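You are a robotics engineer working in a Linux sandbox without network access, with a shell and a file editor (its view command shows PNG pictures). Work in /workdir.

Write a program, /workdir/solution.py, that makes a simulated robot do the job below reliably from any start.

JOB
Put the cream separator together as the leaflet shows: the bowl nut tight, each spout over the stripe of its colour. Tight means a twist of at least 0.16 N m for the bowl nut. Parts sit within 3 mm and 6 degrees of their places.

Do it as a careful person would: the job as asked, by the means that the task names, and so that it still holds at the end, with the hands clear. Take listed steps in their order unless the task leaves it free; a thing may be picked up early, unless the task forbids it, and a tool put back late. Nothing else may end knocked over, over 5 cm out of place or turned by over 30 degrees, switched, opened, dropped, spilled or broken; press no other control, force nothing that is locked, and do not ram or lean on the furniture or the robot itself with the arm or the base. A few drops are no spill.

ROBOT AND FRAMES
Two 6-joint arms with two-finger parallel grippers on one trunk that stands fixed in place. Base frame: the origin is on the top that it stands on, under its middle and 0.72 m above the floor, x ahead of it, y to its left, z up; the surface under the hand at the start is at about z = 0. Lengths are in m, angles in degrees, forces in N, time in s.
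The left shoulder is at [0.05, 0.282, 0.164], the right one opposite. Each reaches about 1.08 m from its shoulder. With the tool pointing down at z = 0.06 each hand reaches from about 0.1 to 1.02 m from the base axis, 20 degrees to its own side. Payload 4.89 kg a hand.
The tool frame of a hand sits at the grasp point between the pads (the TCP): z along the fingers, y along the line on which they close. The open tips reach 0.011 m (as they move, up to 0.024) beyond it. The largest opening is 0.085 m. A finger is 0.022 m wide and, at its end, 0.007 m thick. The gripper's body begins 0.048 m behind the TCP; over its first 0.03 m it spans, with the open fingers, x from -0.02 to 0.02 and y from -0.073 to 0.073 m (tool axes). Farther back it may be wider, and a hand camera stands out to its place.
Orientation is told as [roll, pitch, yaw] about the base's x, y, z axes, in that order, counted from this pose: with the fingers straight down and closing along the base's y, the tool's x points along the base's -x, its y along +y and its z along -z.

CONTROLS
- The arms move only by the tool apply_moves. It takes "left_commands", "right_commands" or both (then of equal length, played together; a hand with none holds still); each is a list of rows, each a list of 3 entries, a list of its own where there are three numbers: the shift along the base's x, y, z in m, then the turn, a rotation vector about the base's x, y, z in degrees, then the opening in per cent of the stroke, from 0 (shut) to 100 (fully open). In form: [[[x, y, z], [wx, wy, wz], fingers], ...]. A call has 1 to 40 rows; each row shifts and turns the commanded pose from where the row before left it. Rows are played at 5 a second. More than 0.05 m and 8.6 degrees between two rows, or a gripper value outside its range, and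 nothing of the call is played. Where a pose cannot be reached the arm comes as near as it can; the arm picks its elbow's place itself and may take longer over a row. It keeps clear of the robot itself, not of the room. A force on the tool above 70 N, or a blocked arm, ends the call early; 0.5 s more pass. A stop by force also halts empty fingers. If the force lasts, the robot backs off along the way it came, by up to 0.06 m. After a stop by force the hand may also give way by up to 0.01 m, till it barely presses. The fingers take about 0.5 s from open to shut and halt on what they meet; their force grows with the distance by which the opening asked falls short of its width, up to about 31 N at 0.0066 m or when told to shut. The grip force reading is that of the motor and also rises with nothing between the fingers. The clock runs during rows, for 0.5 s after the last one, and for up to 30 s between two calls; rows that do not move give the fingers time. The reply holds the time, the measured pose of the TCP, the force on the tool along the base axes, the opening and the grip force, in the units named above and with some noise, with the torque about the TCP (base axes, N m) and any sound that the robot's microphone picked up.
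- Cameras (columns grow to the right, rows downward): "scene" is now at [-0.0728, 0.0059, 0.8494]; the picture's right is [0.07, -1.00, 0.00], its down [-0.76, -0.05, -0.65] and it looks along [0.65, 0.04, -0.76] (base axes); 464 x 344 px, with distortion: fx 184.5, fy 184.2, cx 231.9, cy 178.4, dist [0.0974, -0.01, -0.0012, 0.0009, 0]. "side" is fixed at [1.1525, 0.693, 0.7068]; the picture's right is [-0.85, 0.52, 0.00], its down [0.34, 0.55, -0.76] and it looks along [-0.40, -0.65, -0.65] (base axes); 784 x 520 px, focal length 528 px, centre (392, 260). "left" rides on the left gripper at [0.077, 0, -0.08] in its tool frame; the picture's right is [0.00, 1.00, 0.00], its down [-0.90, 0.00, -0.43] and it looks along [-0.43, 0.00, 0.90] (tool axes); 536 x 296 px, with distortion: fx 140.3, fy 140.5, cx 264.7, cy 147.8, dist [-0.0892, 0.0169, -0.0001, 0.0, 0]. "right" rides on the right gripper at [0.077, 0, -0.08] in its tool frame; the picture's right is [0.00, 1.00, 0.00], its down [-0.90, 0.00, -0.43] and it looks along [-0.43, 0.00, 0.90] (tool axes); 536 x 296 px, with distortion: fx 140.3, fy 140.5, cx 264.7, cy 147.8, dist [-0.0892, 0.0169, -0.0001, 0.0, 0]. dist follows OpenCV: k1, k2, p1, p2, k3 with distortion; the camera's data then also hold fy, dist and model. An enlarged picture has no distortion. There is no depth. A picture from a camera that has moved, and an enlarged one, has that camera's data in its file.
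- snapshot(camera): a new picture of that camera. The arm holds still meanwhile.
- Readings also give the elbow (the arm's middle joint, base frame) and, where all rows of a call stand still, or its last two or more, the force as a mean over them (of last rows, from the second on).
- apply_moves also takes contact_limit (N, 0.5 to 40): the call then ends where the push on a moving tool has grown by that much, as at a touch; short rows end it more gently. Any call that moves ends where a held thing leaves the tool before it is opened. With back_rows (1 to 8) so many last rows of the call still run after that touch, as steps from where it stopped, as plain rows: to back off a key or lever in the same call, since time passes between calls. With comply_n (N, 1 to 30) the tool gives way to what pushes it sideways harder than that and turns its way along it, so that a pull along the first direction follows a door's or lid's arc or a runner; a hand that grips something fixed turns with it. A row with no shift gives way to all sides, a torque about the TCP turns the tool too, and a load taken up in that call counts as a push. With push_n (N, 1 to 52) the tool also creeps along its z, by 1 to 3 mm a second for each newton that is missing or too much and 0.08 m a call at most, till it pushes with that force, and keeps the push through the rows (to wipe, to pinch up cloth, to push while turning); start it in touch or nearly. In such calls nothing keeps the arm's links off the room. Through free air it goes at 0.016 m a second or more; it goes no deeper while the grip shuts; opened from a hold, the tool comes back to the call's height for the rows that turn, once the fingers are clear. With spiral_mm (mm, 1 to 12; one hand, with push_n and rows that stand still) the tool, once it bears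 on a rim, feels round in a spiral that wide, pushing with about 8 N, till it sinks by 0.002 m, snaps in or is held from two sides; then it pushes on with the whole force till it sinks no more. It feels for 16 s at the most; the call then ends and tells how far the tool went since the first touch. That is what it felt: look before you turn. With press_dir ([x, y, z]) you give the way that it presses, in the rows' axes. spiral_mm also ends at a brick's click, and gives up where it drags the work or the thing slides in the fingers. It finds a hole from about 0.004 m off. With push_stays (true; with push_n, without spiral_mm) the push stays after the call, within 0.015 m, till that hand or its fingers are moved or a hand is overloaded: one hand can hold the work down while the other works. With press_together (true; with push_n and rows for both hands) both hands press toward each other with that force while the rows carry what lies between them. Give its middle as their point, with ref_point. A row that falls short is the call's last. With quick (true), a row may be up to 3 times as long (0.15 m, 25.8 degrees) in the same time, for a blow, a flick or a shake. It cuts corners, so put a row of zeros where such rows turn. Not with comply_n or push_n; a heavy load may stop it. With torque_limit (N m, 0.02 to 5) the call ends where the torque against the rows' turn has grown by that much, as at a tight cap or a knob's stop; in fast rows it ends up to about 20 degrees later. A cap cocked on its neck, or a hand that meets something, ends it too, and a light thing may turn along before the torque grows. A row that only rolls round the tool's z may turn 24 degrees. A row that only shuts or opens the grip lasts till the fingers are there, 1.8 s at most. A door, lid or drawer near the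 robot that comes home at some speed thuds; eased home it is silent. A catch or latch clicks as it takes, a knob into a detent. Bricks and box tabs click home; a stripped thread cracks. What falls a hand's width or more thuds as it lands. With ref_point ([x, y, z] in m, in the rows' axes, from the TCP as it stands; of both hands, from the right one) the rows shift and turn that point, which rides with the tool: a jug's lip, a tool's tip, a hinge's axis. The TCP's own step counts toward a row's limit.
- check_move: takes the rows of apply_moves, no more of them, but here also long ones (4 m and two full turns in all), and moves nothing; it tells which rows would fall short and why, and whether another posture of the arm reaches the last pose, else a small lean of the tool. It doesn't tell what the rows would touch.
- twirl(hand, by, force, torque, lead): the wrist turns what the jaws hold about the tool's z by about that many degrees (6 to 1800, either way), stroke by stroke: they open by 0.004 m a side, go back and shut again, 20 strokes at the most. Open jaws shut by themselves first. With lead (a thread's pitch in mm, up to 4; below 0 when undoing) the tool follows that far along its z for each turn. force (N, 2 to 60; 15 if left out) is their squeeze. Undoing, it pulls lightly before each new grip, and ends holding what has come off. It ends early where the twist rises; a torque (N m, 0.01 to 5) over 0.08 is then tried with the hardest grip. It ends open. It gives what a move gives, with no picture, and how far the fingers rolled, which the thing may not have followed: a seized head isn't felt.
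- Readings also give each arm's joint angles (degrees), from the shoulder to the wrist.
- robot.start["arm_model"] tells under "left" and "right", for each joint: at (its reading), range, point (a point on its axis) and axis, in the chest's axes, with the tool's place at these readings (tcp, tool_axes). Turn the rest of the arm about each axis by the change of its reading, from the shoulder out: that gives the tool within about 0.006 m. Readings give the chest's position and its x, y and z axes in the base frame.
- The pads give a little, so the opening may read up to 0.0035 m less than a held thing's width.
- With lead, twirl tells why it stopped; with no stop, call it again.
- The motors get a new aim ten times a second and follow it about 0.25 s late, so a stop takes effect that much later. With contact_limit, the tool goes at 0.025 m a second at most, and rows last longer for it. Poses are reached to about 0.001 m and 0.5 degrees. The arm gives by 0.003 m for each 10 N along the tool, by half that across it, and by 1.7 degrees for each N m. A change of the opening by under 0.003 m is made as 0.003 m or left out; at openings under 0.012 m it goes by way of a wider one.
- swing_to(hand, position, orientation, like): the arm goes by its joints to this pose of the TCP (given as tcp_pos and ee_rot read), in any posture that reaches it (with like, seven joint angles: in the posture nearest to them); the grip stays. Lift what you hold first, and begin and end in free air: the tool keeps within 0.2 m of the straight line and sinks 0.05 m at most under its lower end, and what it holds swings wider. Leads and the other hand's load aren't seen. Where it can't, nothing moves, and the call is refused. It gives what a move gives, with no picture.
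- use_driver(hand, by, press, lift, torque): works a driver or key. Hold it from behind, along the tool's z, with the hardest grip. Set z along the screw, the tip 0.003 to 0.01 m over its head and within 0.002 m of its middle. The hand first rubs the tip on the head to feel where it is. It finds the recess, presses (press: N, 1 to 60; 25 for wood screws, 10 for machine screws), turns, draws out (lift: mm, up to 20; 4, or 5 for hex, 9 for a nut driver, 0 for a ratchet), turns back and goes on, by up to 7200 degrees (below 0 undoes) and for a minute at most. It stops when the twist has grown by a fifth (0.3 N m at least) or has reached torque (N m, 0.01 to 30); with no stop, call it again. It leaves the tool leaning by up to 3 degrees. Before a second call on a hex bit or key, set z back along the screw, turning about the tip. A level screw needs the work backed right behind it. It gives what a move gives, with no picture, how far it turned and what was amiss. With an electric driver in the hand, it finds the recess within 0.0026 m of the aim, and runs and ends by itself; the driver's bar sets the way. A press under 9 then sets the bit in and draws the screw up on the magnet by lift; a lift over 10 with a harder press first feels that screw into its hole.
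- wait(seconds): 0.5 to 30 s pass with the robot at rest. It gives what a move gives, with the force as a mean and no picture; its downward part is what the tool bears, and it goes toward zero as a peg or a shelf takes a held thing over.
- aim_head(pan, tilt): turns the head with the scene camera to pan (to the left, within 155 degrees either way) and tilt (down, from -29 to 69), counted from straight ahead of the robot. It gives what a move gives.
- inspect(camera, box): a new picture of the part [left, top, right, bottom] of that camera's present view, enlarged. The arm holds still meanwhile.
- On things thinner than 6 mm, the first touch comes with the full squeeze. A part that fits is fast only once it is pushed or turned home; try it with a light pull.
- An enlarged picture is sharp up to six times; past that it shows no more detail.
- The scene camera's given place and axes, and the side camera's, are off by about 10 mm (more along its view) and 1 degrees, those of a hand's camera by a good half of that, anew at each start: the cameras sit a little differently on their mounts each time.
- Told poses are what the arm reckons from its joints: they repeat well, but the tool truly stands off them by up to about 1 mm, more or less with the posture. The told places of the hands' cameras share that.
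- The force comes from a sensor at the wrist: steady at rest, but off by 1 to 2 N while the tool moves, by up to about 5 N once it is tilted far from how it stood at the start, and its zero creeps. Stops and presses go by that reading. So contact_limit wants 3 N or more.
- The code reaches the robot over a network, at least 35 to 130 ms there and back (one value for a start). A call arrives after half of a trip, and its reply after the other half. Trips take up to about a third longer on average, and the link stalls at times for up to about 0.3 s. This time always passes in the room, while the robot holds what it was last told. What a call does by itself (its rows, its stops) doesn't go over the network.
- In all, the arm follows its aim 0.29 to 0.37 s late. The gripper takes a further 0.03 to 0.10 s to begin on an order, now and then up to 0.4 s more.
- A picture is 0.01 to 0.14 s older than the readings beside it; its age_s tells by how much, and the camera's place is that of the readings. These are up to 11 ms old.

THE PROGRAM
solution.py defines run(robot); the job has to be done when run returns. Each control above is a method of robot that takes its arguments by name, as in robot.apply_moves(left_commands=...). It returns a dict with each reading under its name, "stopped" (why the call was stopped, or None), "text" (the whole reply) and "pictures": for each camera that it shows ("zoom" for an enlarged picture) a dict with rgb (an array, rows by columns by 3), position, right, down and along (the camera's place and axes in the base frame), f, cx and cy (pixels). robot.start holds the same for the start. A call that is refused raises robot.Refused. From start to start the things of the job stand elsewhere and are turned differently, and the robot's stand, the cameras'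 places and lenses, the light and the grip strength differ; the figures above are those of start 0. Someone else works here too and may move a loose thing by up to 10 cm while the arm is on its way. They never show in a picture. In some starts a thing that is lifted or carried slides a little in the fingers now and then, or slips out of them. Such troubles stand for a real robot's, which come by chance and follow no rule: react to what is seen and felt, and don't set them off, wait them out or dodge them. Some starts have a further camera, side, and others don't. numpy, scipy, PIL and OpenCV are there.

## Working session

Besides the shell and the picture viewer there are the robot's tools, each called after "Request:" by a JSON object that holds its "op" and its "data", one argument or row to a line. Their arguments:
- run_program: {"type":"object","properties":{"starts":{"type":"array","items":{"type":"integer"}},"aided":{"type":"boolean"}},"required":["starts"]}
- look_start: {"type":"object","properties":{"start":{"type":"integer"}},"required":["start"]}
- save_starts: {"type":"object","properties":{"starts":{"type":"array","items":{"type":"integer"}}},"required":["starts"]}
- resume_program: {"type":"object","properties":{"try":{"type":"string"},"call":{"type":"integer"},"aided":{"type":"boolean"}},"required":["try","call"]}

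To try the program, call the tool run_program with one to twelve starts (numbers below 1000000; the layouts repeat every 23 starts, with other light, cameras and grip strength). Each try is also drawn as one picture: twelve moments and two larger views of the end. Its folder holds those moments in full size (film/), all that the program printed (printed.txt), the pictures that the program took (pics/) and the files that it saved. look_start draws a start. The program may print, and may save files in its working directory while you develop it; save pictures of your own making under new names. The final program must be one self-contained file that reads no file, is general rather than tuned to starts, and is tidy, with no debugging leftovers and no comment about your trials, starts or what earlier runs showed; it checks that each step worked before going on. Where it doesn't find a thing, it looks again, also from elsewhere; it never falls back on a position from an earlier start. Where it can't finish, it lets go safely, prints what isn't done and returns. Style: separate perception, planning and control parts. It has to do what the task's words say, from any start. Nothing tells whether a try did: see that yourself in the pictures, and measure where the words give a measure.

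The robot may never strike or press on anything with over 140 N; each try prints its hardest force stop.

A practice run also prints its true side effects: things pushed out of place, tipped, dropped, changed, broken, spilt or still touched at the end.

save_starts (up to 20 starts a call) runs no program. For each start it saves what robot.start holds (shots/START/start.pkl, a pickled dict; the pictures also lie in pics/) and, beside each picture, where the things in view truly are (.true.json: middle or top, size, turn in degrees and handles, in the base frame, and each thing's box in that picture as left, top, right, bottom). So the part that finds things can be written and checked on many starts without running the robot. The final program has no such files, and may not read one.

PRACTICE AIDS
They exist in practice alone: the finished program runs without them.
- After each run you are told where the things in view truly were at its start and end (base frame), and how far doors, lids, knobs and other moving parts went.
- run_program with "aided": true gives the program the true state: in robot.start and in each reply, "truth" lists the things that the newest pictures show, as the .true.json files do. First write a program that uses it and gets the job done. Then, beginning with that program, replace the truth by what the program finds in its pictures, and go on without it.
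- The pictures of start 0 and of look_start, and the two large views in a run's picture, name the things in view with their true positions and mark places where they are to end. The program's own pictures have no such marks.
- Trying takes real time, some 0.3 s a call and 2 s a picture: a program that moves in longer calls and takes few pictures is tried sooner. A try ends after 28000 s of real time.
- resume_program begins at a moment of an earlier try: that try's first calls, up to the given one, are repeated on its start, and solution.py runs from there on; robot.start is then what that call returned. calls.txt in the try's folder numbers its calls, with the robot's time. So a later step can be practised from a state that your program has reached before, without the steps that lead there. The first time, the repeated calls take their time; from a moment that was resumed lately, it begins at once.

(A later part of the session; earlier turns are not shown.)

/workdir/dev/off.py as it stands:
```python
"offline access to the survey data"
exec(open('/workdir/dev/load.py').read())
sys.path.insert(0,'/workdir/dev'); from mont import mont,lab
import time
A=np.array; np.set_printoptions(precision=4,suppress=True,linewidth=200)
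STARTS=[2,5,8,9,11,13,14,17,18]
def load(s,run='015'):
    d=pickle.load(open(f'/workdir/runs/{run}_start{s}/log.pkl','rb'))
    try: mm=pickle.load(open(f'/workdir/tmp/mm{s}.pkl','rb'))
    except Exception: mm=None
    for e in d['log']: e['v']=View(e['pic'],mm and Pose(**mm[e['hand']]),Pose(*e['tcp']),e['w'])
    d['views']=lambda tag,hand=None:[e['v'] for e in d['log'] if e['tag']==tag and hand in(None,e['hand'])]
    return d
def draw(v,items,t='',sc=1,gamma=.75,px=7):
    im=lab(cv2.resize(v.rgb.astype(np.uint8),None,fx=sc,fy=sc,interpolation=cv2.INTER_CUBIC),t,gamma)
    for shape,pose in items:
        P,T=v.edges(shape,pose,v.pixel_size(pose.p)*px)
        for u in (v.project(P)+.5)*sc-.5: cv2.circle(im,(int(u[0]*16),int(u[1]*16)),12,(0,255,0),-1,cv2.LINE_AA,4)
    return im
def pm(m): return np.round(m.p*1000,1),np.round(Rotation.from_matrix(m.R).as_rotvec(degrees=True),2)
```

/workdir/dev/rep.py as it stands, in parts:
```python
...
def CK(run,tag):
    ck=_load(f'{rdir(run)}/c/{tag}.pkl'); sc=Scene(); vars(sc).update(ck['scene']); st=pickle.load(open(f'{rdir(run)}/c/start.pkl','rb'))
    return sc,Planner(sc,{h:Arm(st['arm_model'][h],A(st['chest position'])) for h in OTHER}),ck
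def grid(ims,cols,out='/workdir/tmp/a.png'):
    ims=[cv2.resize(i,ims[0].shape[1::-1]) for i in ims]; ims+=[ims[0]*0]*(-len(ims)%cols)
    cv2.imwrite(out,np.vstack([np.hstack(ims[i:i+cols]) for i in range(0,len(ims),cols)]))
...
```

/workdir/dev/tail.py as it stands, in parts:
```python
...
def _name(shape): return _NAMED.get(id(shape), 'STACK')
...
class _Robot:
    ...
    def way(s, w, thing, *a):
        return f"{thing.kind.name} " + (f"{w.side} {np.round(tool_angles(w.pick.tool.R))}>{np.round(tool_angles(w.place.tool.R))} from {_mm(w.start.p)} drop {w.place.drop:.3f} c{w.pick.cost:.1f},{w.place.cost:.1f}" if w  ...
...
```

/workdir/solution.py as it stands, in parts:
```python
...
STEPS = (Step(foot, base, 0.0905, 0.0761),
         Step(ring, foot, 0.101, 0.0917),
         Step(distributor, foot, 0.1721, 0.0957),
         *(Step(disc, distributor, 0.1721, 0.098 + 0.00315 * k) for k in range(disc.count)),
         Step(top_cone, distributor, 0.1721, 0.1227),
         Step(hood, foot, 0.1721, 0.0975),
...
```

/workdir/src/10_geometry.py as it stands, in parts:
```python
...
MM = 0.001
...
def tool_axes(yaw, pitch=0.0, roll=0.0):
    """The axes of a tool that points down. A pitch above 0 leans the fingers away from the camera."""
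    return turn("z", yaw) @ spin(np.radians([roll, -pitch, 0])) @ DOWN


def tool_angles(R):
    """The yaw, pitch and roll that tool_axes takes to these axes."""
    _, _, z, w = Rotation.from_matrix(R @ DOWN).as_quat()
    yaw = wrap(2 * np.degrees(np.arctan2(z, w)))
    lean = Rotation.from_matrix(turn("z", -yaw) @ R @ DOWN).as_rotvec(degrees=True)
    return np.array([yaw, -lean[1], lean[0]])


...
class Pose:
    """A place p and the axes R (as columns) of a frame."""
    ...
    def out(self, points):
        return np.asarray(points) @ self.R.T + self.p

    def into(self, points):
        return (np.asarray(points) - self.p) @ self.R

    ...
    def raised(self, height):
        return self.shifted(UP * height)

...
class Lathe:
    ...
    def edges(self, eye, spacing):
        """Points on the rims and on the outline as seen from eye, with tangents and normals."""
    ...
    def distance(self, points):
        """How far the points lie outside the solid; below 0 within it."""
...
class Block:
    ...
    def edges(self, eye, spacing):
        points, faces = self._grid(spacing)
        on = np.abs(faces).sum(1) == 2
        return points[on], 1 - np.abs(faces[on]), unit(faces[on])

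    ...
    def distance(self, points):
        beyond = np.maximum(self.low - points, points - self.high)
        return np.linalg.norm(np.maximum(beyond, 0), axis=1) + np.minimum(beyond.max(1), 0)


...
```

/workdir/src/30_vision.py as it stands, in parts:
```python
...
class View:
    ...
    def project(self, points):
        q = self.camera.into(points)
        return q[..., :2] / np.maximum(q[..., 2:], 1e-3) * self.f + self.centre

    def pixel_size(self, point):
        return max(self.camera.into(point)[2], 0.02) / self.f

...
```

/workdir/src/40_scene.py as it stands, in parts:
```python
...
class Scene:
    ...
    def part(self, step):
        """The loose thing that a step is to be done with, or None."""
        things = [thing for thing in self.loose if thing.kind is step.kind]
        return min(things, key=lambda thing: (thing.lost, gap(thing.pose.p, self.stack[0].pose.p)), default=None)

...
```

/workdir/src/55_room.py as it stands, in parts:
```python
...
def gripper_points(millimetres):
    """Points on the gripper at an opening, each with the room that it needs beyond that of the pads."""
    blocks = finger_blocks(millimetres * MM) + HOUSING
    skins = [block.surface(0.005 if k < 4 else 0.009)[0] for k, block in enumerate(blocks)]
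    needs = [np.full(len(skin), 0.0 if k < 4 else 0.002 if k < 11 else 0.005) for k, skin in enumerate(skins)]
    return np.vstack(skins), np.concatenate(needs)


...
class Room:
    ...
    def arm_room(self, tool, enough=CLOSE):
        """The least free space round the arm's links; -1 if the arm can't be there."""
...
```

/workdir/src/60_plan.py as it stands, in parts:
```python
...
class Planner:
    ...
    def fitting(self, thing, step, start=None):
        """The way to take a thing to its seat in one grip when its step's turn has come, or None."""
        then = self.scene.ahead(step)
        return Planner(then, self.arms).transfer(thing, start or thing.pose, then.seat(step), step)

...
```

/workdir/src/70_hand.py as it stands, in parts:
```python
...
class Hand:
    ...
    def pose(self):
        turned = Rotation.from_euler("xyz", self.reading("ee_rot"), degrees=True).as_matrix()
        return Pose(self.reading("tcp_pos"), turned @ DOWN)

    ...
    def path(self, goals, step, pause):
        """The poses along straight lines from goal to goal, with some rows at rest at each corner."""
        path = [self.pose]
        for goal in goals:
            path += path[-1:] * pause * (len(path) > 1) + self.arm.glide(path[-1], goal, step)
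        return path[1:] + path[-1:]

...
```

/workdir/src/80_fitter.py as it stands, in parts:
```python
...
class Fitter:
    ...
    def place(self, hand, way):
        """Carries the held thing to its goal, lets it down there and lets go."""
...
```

```bash
cd /workdir && head -3 runs/019_start0/printed.txt; cat runs/016_start*/printed.txt; ls runs/019_start0/pics | grep -v zoom | grep png; sed -n '/  8[0-9] /p' runs/019_start0/dev.txt | cut -c1-200
```

```text
leaflet [ 0.55082664 -0.26172473 -0.00221012] 2.7450329789463424 28.1918397425874 dasher [ 0.20627201 -0.18029207  0.00076178] root [ 0.0602 -0.4201  0.1639]
at hover []
one call []
0.45 contact [-17.9  -5.7] along 0.1114 side 0.1298  on something, up to 41 N
0.62 contact [-20.   20.3] along 0.1068 side 0.1336  on something, up to 55 N
0.75 contact [-19.9  39.2] along 0.1068 side 0.1336  on something, up to 47 N
0.87 contact [-15.9  50. ] along 0.1159 side 0.1258  on something, up to 43 N
0.95 contact [-12.7  59.7] along 0.1223 side 0.1196  on something, up to 80 N
0.45 contact [-13.1  -5.7] along 0.1107 side 0.1694  on something, up to 10 N
0.62 contact [-15.   20.3] along 0.1048 side 0.1731  on something, up to 17 N
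0.75 contact [-14.6  39.1] along 0.1048 side 0.1731  on something, up to 71 N
0.87 contact [-11.8  49.7] along 0.1137 side 0.1674  on something, up to 82 N
0.95 contact [-6.  59.7] along 0.1306 side 0.1546  on something, up to 12 N
000_left.png
000_right.png
000_scene.png
000_side.png
105_scene.png
125_scene.png
138_scene.png
146_scene.png
  80  163.1     r 2 (997.4,-653.7,150.0) [-22.1  24.9   0.3] w85.3 F[-1.1, 0.0, 0.2] Mz-0.01 
  81  164.2     r 2 (998.6,-654.9,150.5) [-22.1  24.9   0.3] w85.3 F[-1.5, 0.3, 0.1] Mz-0.01 
  82  165.4     r 2 (1000.8,-655.8,150.2) [-22.   25.1  -0.2] w85.3 F[-1.7, 0.2, -0.3] Mz0.0 
  83  166.5     r 2 (1001.8,-655.6,149.3) [-22.   25.1  -0.2] w85.3 F[-1.5, -0.1, 0.1] Mz0.02 
  84  167.6     r 2 (1004.1,-657.8,150.5) [-21.6  24.9   0.3] w85.3 F[-1.1, 0.3, 0.1] Mz-0.03 
  85  168.8     r 2 (1006.8,-657.0,149.8) [-22.   25.1  -0.2] w85.3 F[-1.3, -0.2, 0.1] Mz0.0 
  86  169.9     r 2 (1007.9,-658.0,150.7) [-22.   25.2  -0.2] w85.3 F[-1.1, 0.2, 0.2] Mz-0.02  the right upper arm leant on something, up to 8 N
  88  171.3     r 3 (947.8,-635.1,149.0) [-22.2  24.5   0.1] w85.3 F[-0.7, -0.2, 0.2] Mz-0.01  the right upper arm leant on something, up to 8 N
  89  173.1     r 5 (976.5,-477.7,151.1) [-11.8  24.9   0.1] w85.3 F[-0.9, -0.4, 0.5] Mz0.01 
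```

```bash
cd /workdir && python3 - <<'EOF'
import cv2,numpy as np
ims=[cv2.resize(cv2.imread(f'runs/019_start0/pics/{n}_scene.png')[90:330,220:440],None,fx=3,fy=3,interpolation=cv2.INTER_CUBIC) for n in (105,125,138,146)]
o=np.vstack([np.hstack(ims[:2]),np.hstack(ims[2:])]); cv2.imwrite('tmp/a.png',(255*(o/255.)**.75).astype(np.uint8))
EOF
```

```text
(no output)
```

View /workdir/tmp/a.png

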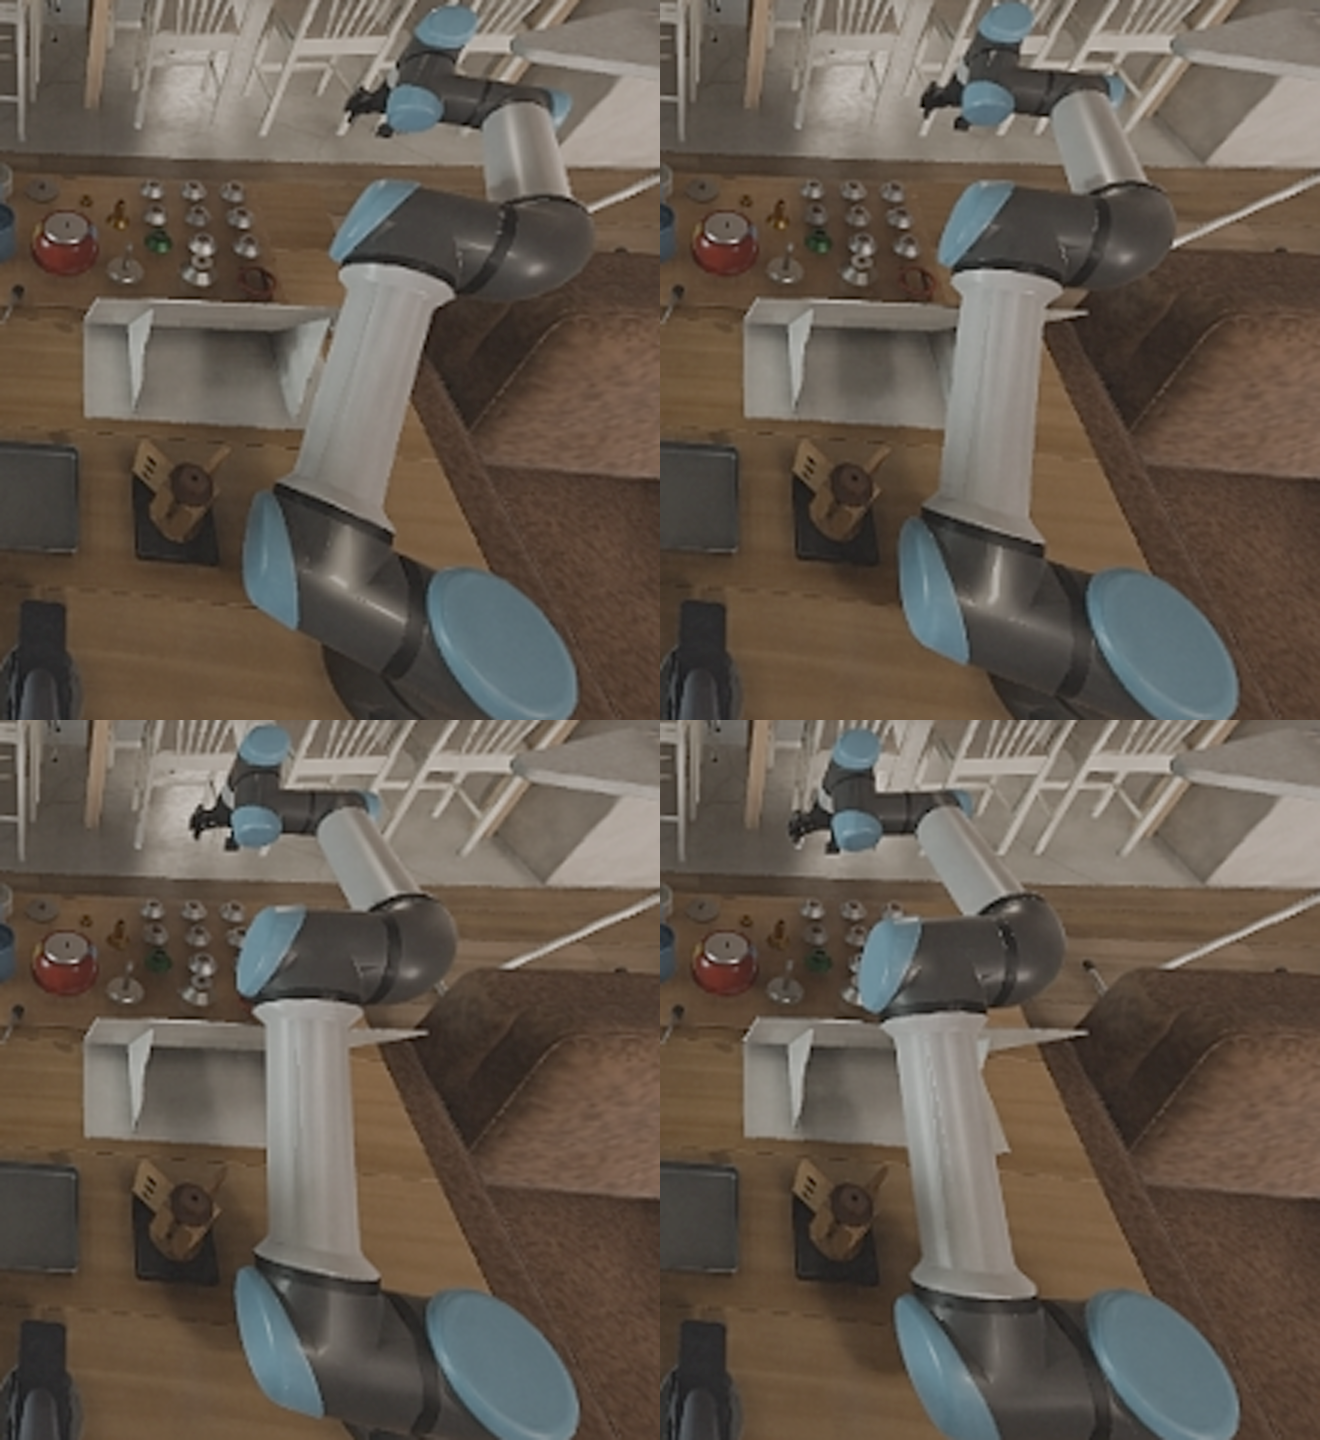

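```bash
cd /workdir
cat tmp/t3.py; python3 dev/sum.py '018_*' 'rubber'; sed -n '/==== 1 /,/==== 2 /p' runs/018_start9/dev.txt | cut -c1-170 | head -50
```

```text
exec(open('/workdir/dev/off.py').read())
KN={k.name:k for k in (*ON_BOARD,stopper)}
def scene_of(s):
    d=pickle.load(open(f'tmp/scene{s}.pkl','rb')); sc=Scene(); sc.stack=[Thing(base,Pose(**d['base']))]
    sc.loose=[Thing(KN[n],Pose(**p)) for n,p in d['loose'] if n!='stopper']; sc.mark_board(); sc.loose.append(Thing(stopper,Pose(**dict(d['loose'])['stopper'])))
    for t in sc.loose:
        if t.kind is not stopper: t.pose.p[2]=t.kind.height
        if t.kind.perch: sc.perches.append((t.kind.perch,Pose((*t.pose.p[:2],BOARD))))
    B=sc.stack[0].pose.p; B[2]=.01
    sc.furniture[LEAFLET_ROOM]=Pose(**d['leaf']); sc.furniture[DASHER_BLADES]=Pose(B*[1,1,0]+[-.515,-.17,0]); sc.stripes={milk_spout:270,cream_spout:90}
    return sc,Planner(sc,{h:Arm(d['model'][h],A(d['chest'])) for h in('left','right')})
def desc(p):
    a,b=tool_angles(p.pick.tool.R),tool_angles(p.place.tool.R); return f'{p.side[0]} y{a[0]:.0f}>{b[0]:.0f} p{a[1]:.0f}'+(f'>{b[1]:.0f}' if abs(a[1]-b[1])>2 else '')+f' c{p.pick.cost:.1f},{p.place.cost:.1f}'
if __name__=='__main__':
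  for s in map(int,sys.argv[1:]):
    sc,pl=scene_of(s); out=[]; print('start',s,np.round(sc.stack[0].pose.p,3),'parks',[pl.room(h).roomy(PARKS[h],STROKE) for h in OTHER])
    for st in STEPS:
        t=time.time(); th=min((x for x in sc.loose if x.kind is st.kind),key=lambda x:gap(x.pose.p,sc.stack[0].pose.p)); txt=''
        p=pl.transfer(th,th.pose,sc.seat(st),st)
        if not p:
            r=pl.relay(th,st)
            if r: txt='RELAY '+desc(r)+' then '; th.pose=squared(th.kind,r.goal); p=pl.transfer(th,th.pose,sc.seat(st),st)
        out.append(f'{st.kind.name.split()[-1]} {txt}{desc(p) if p else "NONE"} {time.time()-t:.0f}s')
        sc.loose.remove(th); th.pose=sc.seat(st); sc.stack.append(th)
        if st.screw:
            t=time.time(); b=pl.tightening(th,sc.stack[-2]); out.append(f'TIGHT {b and (b[0],np.round(tool_angles(b[1].tool.R)),np.round(b[1].hover.p-b[1].tool.p,2))} {time.time()-t:.0f}s'); th.pose=th.pose.raised(-NUT_RUN)
            t=time.time()
            for s2 in STEPS[len(sc.stack):]:
                x=sc.part(s2)
                if not pl.fitting(x,s2):
                    r=pl.relay(x,s2); out.append(f'EARLY {x.kind.name} {r and (desc(r),np.round(r.goal.p,2))}')
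                    if r: x.pose=squared(x.kind,r.goal)
            out.append(f'ahead {time.time()-t:.0f}s')
    print('   ',' | '.join(out),flush=True)
## 018_start0
1 rubber ring   82s r -90/-48>-75 H.87(0.3,-1.8,2.9)a3.2 ! it has slid too far in t H.82(0.1,0.6,-0.1)a0.4 H.86(-0.1,-0.2,0.0)a0.4 ^ H.87(0.5,-2.3,1.1)a1.8 H.80(0.4,-0.1,0.1)a0.9 S.59(0.5,1.5,-1.1) H.81(-0.7,0.0,0.3)a0.6 S.57(-0.7,-0.0,-0.3) =L32 .88(-0.1,-0.3,4.6)t2.8 T(-0.0,-0.0,-2.5)t0 =L33 .74(0.0,-0.5,0.6)t0.5 T(-0.1,0.2,1.4)t0
## 018_start2
1 rubber ring   41s r 75/-48>105 H.79(-1.4,0.7,0.2)a0.5 H.76(0.4,0.0,-0.0)a0.5 S.55(-0.8,-1.4,-1.3) H.75(-0.4,0.1,-0.1)a0.9 S.54(0.0,-0.0,-0.4) =L22 .92(-0.8,0.3,2.0)t1.0 T(1.5,1.0,0.2)t0 =L23 .44(0.4,-0.1,3.5)t1.7 T(0.4,1.4,-1.3)t0 =L24 .50(0.6,0.9,0.8)t1.2 T(0.2,0.4,1.4)t0
## 018_start9
1 rubber ring  232s r -90/-48>-90 H.79(-0.5,-0.8,2.5)a3.4 H.75(-0.2,-0.0,0.0)a0.8 S.51(0.5,0.6,-0.4) ! it has slid too far in t H.76(0.3,-0.1,0.3)a0.7 H.70(-0.0,0.2,-0.0)a0.2 ^ H.79(-0.5,-0.7,1.7)a3.3 H.75(-0.1,0.2,0.6)a0.9 S.52(-0.0,0.3,-0.2) ! it has slid too far in t H.75(0.2,0.3,-0.4)a0.8 H.71(-0.1,-0.5,0.5)a0.7 ^ H.80(-0.6,-0.9,2.6)a3.6 ! it has slid too far in t H.78(0.1,0.0,-0.1)a0.3 H.73(-0.1,-0.0,-0.2)a0.3 ^ H.78(-0.6,-1.5,1.1)a2.7 H.77(-0.1,-0.0,-0.1)a0.6 S.53(-0.0,-0.4,0.0) ! it has slid too far in t H.76(-0.0,0.3,0.1)a0.6 H.70(0.1,-0.2,0.5)a0.5 ^ H.78(-0.6,-1.5,1.4)a1.9 H.76(-0.3,-0.2,-0.2)a0.8 S.54(-0.1,0.1,0.1) ! it has slid too far in t H.77(0.3,0.2,-0.2)a0.7 H.71(-0.4,-0.0,-0.0)a0.4 ^ H.77(-1.1,-0.8,1.3)a1.7 H.80(0.1,-0.5,0.5)a1.3 S.52(0.0,0.1,0.4) =L72 .88(0.3,0.2,0.9)t2.0 T(-0.4,-1.6,0.0)t0
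  68  146.1 ==== 1 fitting the rubber ring
  68  146.1 fitting rubber ring right [-90. -48.   0.]>[-90. -48.   0.] from (707.8,-584.2,21.1) drop 0.008 c0.0,1.7 [5.1s]
  69  152.9     r 3 (769.6,-209.9,220.1) [-0.2 -0.6  0. ] w40.0 F[0.1, -0.6, -0.7] Mz0.0 
  70  154.0     r 1 (769.6,-209.9,220.0) [-0.2 -0.6  0. ] w15.2 F[0.0, -0.5, -0.7] Mz0.01 
  71  157.9     r 16 (675.6,-594.8,139.5) [-90.1 -48.   -0. ] w15.2 F[1.9, -3.1, 1.0] Mz0.29 
  72  157.9   L10 confirm RING s0.78 n214 d(-1.5,0.4,1.4) a0.0 tilt0.0 | true(-0.2,-2.1,0.1) tilt 0
  73  157.9   L11 confirm HOOD s0.63 n171 d(-1.2,-0.1,0.2) a0.0 tilt0.0 | true(0.8,-2.1,-0.0) tilt 0
  73  157.9   L12 confirm DISC s0.83 n115 d(-0.8,-0.0,-0.2) a0.0 tilt0.0 | true(0.6,-2.6,-0.7) tilt 0
  73  157.9   L13 confirm DISC s0.75 n113 d(-0.6,-0.7,-0.8) a0.0 tilt0.0 | true(-0.1,-2.0,-1.0) tilt 0
  73  157.9   L14 confirm DISC s0.76 n90 d(-1.0,0.2,-0.9) a0.0 tilt0.0 | true(-0.1,-2.6,-0.4) tilt 0
  74  162.7     r 18c (673.0,-593.8,66.6) [-90. -48.   0.] w15.2 F[2.3, -2.8, 0.7] Mz0.33 
  75  162.7   L15 confirm RING s0.71 n282 d(-0.4,0.2,-0.6) a0.0 tilt0.0 | true(0.2,-2.3,0.7) tilt 0
  76  164.8     r 6c (673.4,-594.3,44.4) [-90. -48.   0.] w15.2 F[2.2, -2.4, 0.8] Mz0.31 
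  77  166.1     r 1 (673.4,-594.3,44.4) [-90. -48.   0.] w6.0 F[2.0, -2.6, 0.5] Mz0.29 
  78  168.0     r 6 (673.3,-594.2,139.2) [-90. -48.   0.] w6.0 F[2.3, -2.7, -0.1] Mz0.32 
  79  171.6     r 13 (737.4,-220.1,212.4) [-90. -48.   0.] w6.0 F[2.0, -3.1, 0.6] Mz0.29 
  80  171.6   L16 find_held RING s0.79 n244 d(-0.5,-0.8,2.5) a3.4 tilt3.4 | true(0.5,-1.7,0.5) tilt 4
  81  176.2     r 18c (738.9,-219.4,139.2) [-91.6 -47.6  -3.8] w6.0 F[2.0, -3.2, 0.5] Mz0.29 
  82  176.2   L17 find_held RING s0.75 n197 d(-0.2,-0.0,0.0) a0.8 tilt0.8 | true(0.3,-2.2,0.6) tilt 1
  83  176.2   L18 sight_stack STACK s0.51 n825 d(0.5,0.6,-0.4) a0.0 tilt0.0
  83  176.2 !!!! it has slid too far in the fingers
  83  176.2 refuge rubber ring right [-90. -48.   0.]>[-90. -48.   0.] from (707.8,-584.2,21.1) drop 0.000 c0.0,0.0 [0.1s]
  84  178.6     r 5 (739.0,-219.4,203.0) [-91.6 -47.6  -3.8] w6.0 F[2.2, -3.3, 0.2] Mz0.29 
  85  182.1     r 13 (674.6,-594.2,139.6) [-89.8 -48.3  -0.4] w6.0 F[2.9, -2.9, 0.5] Mz0.39 
  86  182.1   L19 find_held RING s0.76 n245 d(0.3,-0.1,0.3) a0.7 tilt3.7 | true(0.4,-1.7,0.1) tilt 4
  87  186.8     r 19c (677.2,-593.9,64.5) [-91.9 -47.7  -4.2] w6.0 F[2.3, -2.8, 0.9] Mz0.32 
  88  186.8   L20 find_held RING s0.70 n244 d(-0.0,0.2,-0.0) a0.2 tilt0.1 | true(-0.1,-1.7,0.2) tilt 1
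  89  189.1     r 7c (677.4,-594.0,44.3) [-92.  -47.8  -4.2] w6.0 F[2.3, -3.3, 1.3] Mz0.31 STOP
  90  190.2     r 1 (677.3,-594.0,44.2) [-92.  -47.8  -4.2] w14.9 F[2.1, -2.9, 0.6] Mz0.29 
  91  192.1     r 6 (677.3,-593.8,140.0) [-92.  -47.7  -4.2] w14.9 F[2.0, -3.1, -0.1] Mz0.27 
  91  192.1 fitting rubber ring right [-90. -48.   0.]>[-90. -48.   0.] from (707.8,-584.2,21.1) drop 0.008 c0.0,1.7 [4.8s]
  92  198.1     r 2 (674.7,-594.5,139.6) [-89.7 -47.9  -0. ] w14.9 F[2.2, -2.6, 0.7] Mz0.31 
  93  198.1   L21 confirm RING s0.77 n218 d(0.7,-0.0,1.2) a0.0 tilt0.0 | true(-0.5,-1.7,0.3) tilt 0
  94  198.1   L22 confirm HOOD s0.64 n171 d(-1.3,-0.3,0.5) a0.0 tilt0.0 | true(0.9,-1.9,-0.2) tilt 0
  94  198.1   L23 confirm DISC s0.83 n114 d(-0.8,-0.0,-0.2) a0.0 tilt0.0 | true(0.6,-2.6,-0.7) tilt 0
  94  198.1   L24 confirm DISC s0.77 n112 d(-0.8,-0.6,-0.8) a0.0 tilt0.0 | true(0.1,-2.0,-1.0) tilt 0
  94  198.1   L25 confirm DISC s0.75 n86 d(-1.1,0.2,-0.5) a0.0 tilt0.0 | true(0.1,-2.6,-0.7) tilt 0
  95  202.8     r 18c (676.3,-595.1,64.6) [-90.2 -48.4   0.1] w14.9 F[2.3, -2.9, 0.6] Mz0.34 
  96  202.8   L26 confirm RING s0.70 n312 d(-0.3,0.1,-0.1) a0.0 tilt0.0 | true(-0.2,-1.8,0.4) tilt 0
  97  205.2     r 7c (675.1,-595.2,44.9) [-89.8 -47.7  -0. ] w14.9 F[2.6, -2.9, 0.7] Mz0.35 
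  98  206.3     r 1 (675.1,-595.2,44.9) [-89.8 -47.7  -0. ] w6.0 F[2.5, -2.7, 0.8] Mz0.36 
  99  208.3     r 6 (674.8,-594.9,139.4) [-89.8 -47.7  -0.1] w6.0 F[2.1, -3.0, 0.3] Mz0.31 
 100  211.9     r 13 (738.4,-219.4,212.8) [-90.2 -48.1  -0.2] w6.0 F[2.2, -2.2, 0.6] Mz0.33 
 101  211.9   L27 find_held RING s0.79 n243 d(-0.5,-0.7,1.7) a3.3 tilt3.2 | true(0.6,-2.4,-0.1) tilt 4
 102  216.5     r 18c (738.7,-218.3,138.7) [-91.5 -47.1  -3.4] w6.0 F[2.4, -2.4, 0.6] Mz0.34 
 103  216.5   L28 find_held RING s0.75 n197 d(-0.1,0.2,0.6) a0.9 tilt1.0 | true(0.4,-2.4,0.2) tilt 1
 104  216.5   L29 sight_stack STACK s0.52 n815 d(-0.0,0.3,-0.2) a0.0 tilt0.0
 104  216.5 !!!! it has slid too far in the fingers
 104  216.5 refuge rubber ring right [-90. -48.   0.]>[-90. -48.   0.] from (707.8,-584.2,21.1) drop 0.000 c0.0,0.0 [0.1s]
 105  218.9     r 5 (738.4,-218.4,202.4) [-91.5 -47.2  -3.4] w6.0 F[2.2, -2.8, 0.0] Mz0.3 
```

```bash
cd /workdir && cat > tmp/t5.py <<'EOF'
exec(open('/workdir/dev/rep.py').read())
sc,pl,ck=CK('018_start9',1)
st=STEPS[1]; th=sc.part(st); way=pl.fitting(th,st)
room=pl.room('right',th)
def cl(tool,w):
    P,N=gripper_points(round(w/MM)); Q=tool.out(P); o=[]
    for sh,p in room.solids:
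        d=sh.distance(p.into(Q))-N
        if d.min()<.006: o.append(f'{_name(sh)}:{d.min()*1000:.1f} at {np.round(P[d.argmin()]*1000)} in {np.round(p.into(Q)[d.argmin()]*1000)}')
    return o,round(room.arm_room(tool,.02),4)
print(tool_angles(way.place.tool.R),way.place.drop)
for roll in (0,-3.8,3.8):
  for drop in (.006,.008,.012,.018):
    goal=way.goal; R=tool_axes(-90,-48,roll); point=(goal*way.hold).out(way.point)
    tool=Pose(point-R@way.point,R).raised(drop); print(roll,drop,cl(tool,.015))
EOF
python3 tmp/t5.py
```

```text
[-90. -48.   0.] 0.008
0 0.006 (['FOOT:0.4 at [-11.   8.  24.] in [-25.  -0.  20.]'], 0.02)
0 0.008 (['FOOT:2.1 at [ 20.  26. -13.] in [-7. -7. 70.]'], 0.02)
0 0.012 (['FOOT:2.1 at [ 20.  26. -13.] in [-7. -7. 74.]'], 0.02)
0 0.018 (['FOOT:2.1 at [ 20.  26. -13.] in [-7. -7. 80.]'], 0.02)
-3.8 0.006 (['FOOT:-0.5 at [-11.  15.  24.] in [-18.   0.  19.]'], 0.02)
-3.8 0.008 (['FOOT:-0.4 at [ 20.  26. -13.] in [-4. -6. 68.]'], 0.02)
-3.8 0.012 (['FOOT:-0.4 at [ 20.  26. -13.] in [-4. -6. 72.]'], 0.02)
-3.8 0.018 (['FOOT:-0.4 at [ 20.  26. -13.] in [-4. -6. 78.]'], 0.02)
3.8 0.006 (['FOOT:0.8 at [-11.   8.  24.] in [-25.  -0.  21.]'], 0.02)
3.8 0.008 (['FOOT:2.8 at [-11.   8.  24.] in [-25.  -0.  23.]'], 0.02)
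3.8 0.012 (['FOOT:4.1 at [ 14.  33. -13.] in [ -3. -12.  71.]'], 0.02)
3.8 0.018 (['FOOT:4.1 at [ 14.  33. -13.] in [ -3. -12.  77.]'], 0.02)
```

```bash
cd /workdir && python3 - <<'EOF'
import os,glob,re
for d in ('018_start0','018_start2','018_start9'):
    L=[l for l in open(f'runs/{d}/dev.txt') if '====' in l]; o=[]
    t0=os.path.getmtime(f'runs/{d}/c/start.pkl')
    for l in L:
        tag=l.split('====')[1].split()[0]; o.append(f"{tag}:{float(l.split()[1]):.0f}/{os.path.getmtime(f'runs/{d}/c/{tag}.pkl')-t0:.0f}")
    print(d,' '.join(o), os.path.getmtime(f'runs/{d}/dev.txt')-t0)
EOF
sed -n '/==== 5 /,/==== 6 /p' runs/018_start2/dev.txt | cut -c1-150;  sed -n '/==== 14t /,/==== 14 /p' runs/018_start2/dev.txt | cut -c1-150 | awk 'NR<22 || NR>52'; nproc; uptime
```

```text
018_start0 0:87/185 1:148/267 2:230/399 3:284/486 4:316/543 5:348/592 6:380/650 7:411/712 8:443/777 9:473/829 10:500/878 11:528/927 12:553/996 13:583/1055 14t:644/1190 14:814/2371 15:903/2545 16:932/2604 17:959/2655 18:990/2712 19:1019/2763 2832.212103366852
018_start2 0:84/186 1:139/258 2:180/325 3:209/377 4:240/431 5:269/483 6:300/539 7:331/593 8:361/653 9:393/718 10:423/782 11:455/847 12:481/908 13:518/990 14t:542/1052 14:700/2290 15:743/2380 16:777/2449 17:807/2505 18:837/2572 19:864/2624 2691.771763563156
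018_start9 0:89/189 1:146/269 2:378/688 3:410/755 4:442/812 5:471/867 6:502/919 7:533/974 8:562/1024 9:590/1079 10:618/1127 11:646/1175 12:672/1234 13:703/1310 14t:734/1400 14:892/2639 15:1002/2841 16:1035/2896 17:1063/2945 18:1095/3003 19:1124/3058 3120.2191717624664
 148  268.6 ==== 5 fitting the cone disc
 148  268.6 fitting cone disc right [ 0. -0.  0.]>[ 0. -0.  0.] from (752.5,-394.8,22.1) drop 0.008 c0.1,0.8 [6.8s]
 149  278.5     r 11 (752.4,-394.6,133.6) [0.4 0.  0.2] w69.9 F[0.3, 0.3, 0.7] Mz0.0 
 150  278.5   L62 confirm DISC s0.77 n316 d(-1.5,-1.2,-0.8) a0.0 tilt0.0 | true(0.0,-0.1,0.5) tilt 0
 151  278.5   L63 confirm DISC s0.78 n108 d(-1.6,-0.4,0.4) a0.0 tilt0.0 | true(-1.3,-0.6,-0.5) tilt 0
 151  278.5   L64 confirm HOOD s0.63 n193 d(-1.5,-0.9,-0.2) a0.0 tilt0.0 | true(0.4,1.1,0.3) tilt 0
 151  278.5   L65 confirm DISC s0.76 n93 d(-0.7,-1.1,-1.0) a0.0 tilt0.0 | true(-0.7,-1.4,0.2) tilt 0
 151  278.5   L66 confirm DISC s0.71 n22 d(-1.2,-0.5,-1.0) a0.0 tilt0.0 | true(-2.1,-1.8,0.7) tilt 0
 151  278.5 confirm cone disc None [0.0s]
 151  278.5   L67 confirm TOP_CONE s0.76 n119 d(-1.0,-0.2,-1.8) a0.0 tilt0.0 | true(0.2,-1.0,2.7) tilt 0
 151  278.5   L68 confirm DISC s0.66 n78 d(-1.0,3.2,-1.5) a0.0 tilt0.0 | true(0.0,-3.0,-0.7) tilt 0
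 151  278.5   L69 confirm NUT s0.72 n43 d(-3.9,1.2,-1.8) a0.0 tilt0.0
 152  283.0     r 17c (751.1,-396.5,64.6) [-0.2  0.   0.2] w69.9 F[0.0, -0.2, 0.4] Mz0.02 
 153  283.0   L70 confirm DISC s0.79 n380 d(-0.1,0.4,0.7) a0.0 tilt0.0 | true(0.2,-0.4,-0.2) tilt 0
 154  285.6     r 9c (750.7,-395.0,37.6) [-0.2 -0.2 -0.3] w69.9 F[-0.2, 0.0, -0.2] Mz0.01 
 155  286.6     r 1 (750.7,-395.0,37.8) [-0.2 -0.2 -0.3] w58.0 F[0.3, -0.1, 0.3] Mz0.02 
 156  288.5     r 6 (750.7,-394.9,133.9) [-0.2 -0.2 -0.3] w58.0 F[0.2, 0.3, -0.3] Mz-0.01 
 157  291.6     r 11 (721.3,-110.9,201.7) [ 0.3  0.2 -0. ] w58.0 F[0.0, -0.1, -0.2] Mz0.01 
 158  291.6   L71 find_held DISC s0.72 n370 d(0.1,-0.1,-0.4) a1.2 tilt1.2 | true(0.6,0.2,0.3) tilt 1
 159  293.3     r 4c (721.3,-110.6,204.5) [-0.2 -0.1 -1. ] w58.0 F[-0.3, -0.2, -0.4] Mz0.01 
 160  293.3   L72 find_held DISC s0.72 n370 d(0.1,0.1,-0.0) a0.1 tilt0.3 | true(0.5,-0.1,0.5) tilt 0
 161  293.3   L73 sight_stack STACK s0.59 n1677 d(0.1,0.1,0.3) a0.0 tilt0.0
 162  297.5     r 15c (721.1,-110.3,137.4) [ 0.2 -0.3 -1.4] w58.0 F[0.0, -0.2, 0.1] Mz0.01 
 163  298.6     r 1 (721.2,-110.4,138.7) [ 0.2 -0.3 -1.4] w69.5 F[0.1, -0.1, -0.5] Mz0.01 
 164  300.2     r 5 (720.9,-110.3,201.8) [ 0.2 -0.3 -1.4] w69.5 F[0.0, 0.0, 0.0] Mz0.0 
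 165  300.2   L74 take_seat DISC s0.81 n237 d(0.8,-0.6,-0.4) a0.1 tilt0.1 | true(0.0,0.4,0.7) tilt 0
 165  300.2 ==== 6 fitting the cone disc
 311  542.2 ==== 14t tightening the nut
 312  547.0     r 18 (449.5,-289.0,428.9) [ 0.4 -0.2  0.3] w45.1 F[0.1, 0.0, 0.0] Mz0.02 
 313  550.9     l 16 (713.4,-106.4,200.0) [-29.9  74.8  -0.2] w85.3 F[-0.9, -0.9, 1.4] Mz0.21 
 314  554.8     l 16c (714.1,-106.6,126.2) [-30.1  75.4  -0.1] w85.3 F[-1.2, -1.2, 1.8] Mz0.24 
 315  555.9     l 1 (713.9,-106.7,126.4) [-30.   75.4  -0.2] w69.9 F[-1.5, -1.3, 2.4] Mz0.2 
 316  558.5     r 10 (720.8,-110.6,239.5) [14.1  0.3 -0.4] w45.1 F[-0.8, 0.1, 0.5] Mz0.02 
 317  559.6     r 1 (720.7,-110.8,239.6) [14.6  0.3 -0.4] w38.4 F[-0.7, -0.2, -0.1] Mz0.03 
 318  561.7     r 7 (720.9,-111.0,240.3) [174.3   0.4  -0.3] w38.4 F[-0.2, 0.4, 0.3] Mz0.03 
 321  564.9 twist 0.030 [0.0s]
 322  567.1     r 8c (721.2,-110.9,208.0) [174.1   0.4  -0.3] w38.4 F[-0.2, 0.0, 0.1] Mz0.04 
 323  568.2     r 1 (721.2,-110.8,208.2) [174.6   0.4  -0.3] w29.6 F[-0.2, 0.5, 0.8] Mz0.03 
 324  572.9     r 16t (721.2,-110.5,206.7) [-1.456e+02  1.000e-01 -4.000e-01] w29.6 F[0.3, 0.9, 0.2] Mz0.06 
 325  574.0     r 1 (721.2,-110.5,206.7) [-1.456e+02  1.000e-01 -4.000e-01] w38.4 F[0.1, -0.3, 0.2] Mz0.03 
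 326  577.4     r 14 (721.3,-111.4,206.8) [ 1.747e+02  1.000e-01 -1.000e-01] w38.4 F[-0.6, 0.2, 0.0] Mz0.02 
 329  580.6 twist 0.030 [0.0s]
 330  581.7     r 2c (720.6,-110.1,206.4) [ 1.744e+02  1.000e-01 -1.000e-01] w38.4 F[-0.4, 0.0, -0.1] Mz0.03 
 331  582.8     r 1 (720.7,-110.5,206.5) [ 1.744e+02  1.000e-01 -1.000e-01] w29.2 F[0.0, -2.0, 0.4] Mz0.02 
 332  588.2     r 16t (720.8,-110.6,205.3) [-145.8    0.2   -0.2] w29.2 F[0.0, -0.2, 2.7] Mz0.06 
 333  589.3     r 1 (720.6,-110.5,204.9) [-145.6    0.2   -0.2] w38.4 F[-0.2, -0.1, -0.1] Mz0.03 
 334  592.8     r 14 (720.5,-110.4,204.8) [ 1.747e+02  3.000e-01 -1.000e-01] w38.4 F[0.1, -0.3, 0.0] Mz0.03 
 337  596.0 twist 0.033 [0.0s]
 379  670.2     r 1 (720.9,-110.9,199.9) [ 1.744e+02  4.000e-01 -1.000e-01] w29.2 F[-0.6, -1.2, 1.2] Mz0.07 
 380  671.1     r 1 (721.1,-110.8,199.9) [ 1.629e+02  6.000e-01 -1.000e-01] w29.2 F[-2.8, 0.3, 2.5] Mz0.16 
 383  674.3 twist 0.107 [0.0s]
 384  675.1     r 1 (720.9,-110.6,199.8) [150.8   0.2   0. ] w29.2 F[-1.2, 0.4, 2.6] Mz0.24 
 387  678.3 twist 0.147 [0.0s]
 388  679.2     r 1 (721.0,-110.6,199.8) [ 1.392e+02  2.000e-01 -1.000e-01] w29.2 F[0.0, -0.1, 3.1] Mz0.3 
 391  682.4 twist 0.213 [0.0s]
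 392  683.3     r 1 (721.0,-110.5,199.7) [ 1.273e+02  3.000e-01 -1.000e-01] w29.2 F[-0.6, -0.1, 4.0] Mz0.4 
 395  686.5 twist 0.203 [0.0s]
 396  687.3     r 1 (721.0,-110.5,199.6) [115.1   0.3  -0. ] w29.2 F[-0.3, -0.3, 4.0] Mz0.45 
 399  690.5 twist 0.373 [0.0s]
 400  691.6     r 1 (720.4,-111.3,198.4) [114.4   0.3   0. ] w45.1 F[-0.1, 0.0, 0.0] Mz0.03 
 401  692.9     r 3 (720.5,-111.2,239.2) [114.4   0.3   0. ] w45.1 F[-0.1, -0.4, -0.3] Mz0.03 
 402  696.8     r 16 (450.6,-289.4,429.4) [-0.1 -0.1  0. ] w45.1 F[0.2, 0.1, -0.1] Mz0.02 
 403  697.9     l 1 (714.2,-106.7,126.1) [-30.   75.3  -0.1] w85.3 F[-1.5, -1.3, 1.1] Mz0.27 
 404  699.5     l 5 (713.4,-106.2,199.5) [-30.   75.3  -0.1] w85.3 F[-0.5, -1.0, 1.1] Mz0.15 
 404  699.5 ==== 14 fitting the blue spout
2
 13:26:56 up  5:05,  0 users,  load average: 0.06, 0.11, 0.09
```

```bash
cd /workdir && cat > tmp/t5.py <<'EOF'
exec(open('/workdir/dev/rep.py').read())
ims=[]
for run,n in (('018_start0',33),('018_start2',24),('018_start9',72)):
    who,views,shape,poses,a,k,f=L(run,n); seat=poses[0].raised(-.007)
    for v in views:
        im=lab(cv2.resize(v.rgb.astype(np.uint8),None,fx=1.3,fy=1.3,interpolation=cv2.INTER_CUBIC),f'{run} {n}',.7)
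        P,T=v.edges(shape,seat,v.pixel_size(f.pose.p)*9,a[2])
        for u in (v.project(P)+.5)*1.3-.5: cv2.circle(im,(int(u[0]*16),int(u[1]*16)),12,(0,255,0),-1,cv2.LINE_AA,4)
        ims.append(im); print(im.shape)
grid(ims,3)
EOF
python3 tmp/t5.py
```

```text
(382, 697, 3)
(382, 697, 3)
(382, 697, 3)
(382, 697, 3)
(382, 697, 3)
(382, 697, 3)
```

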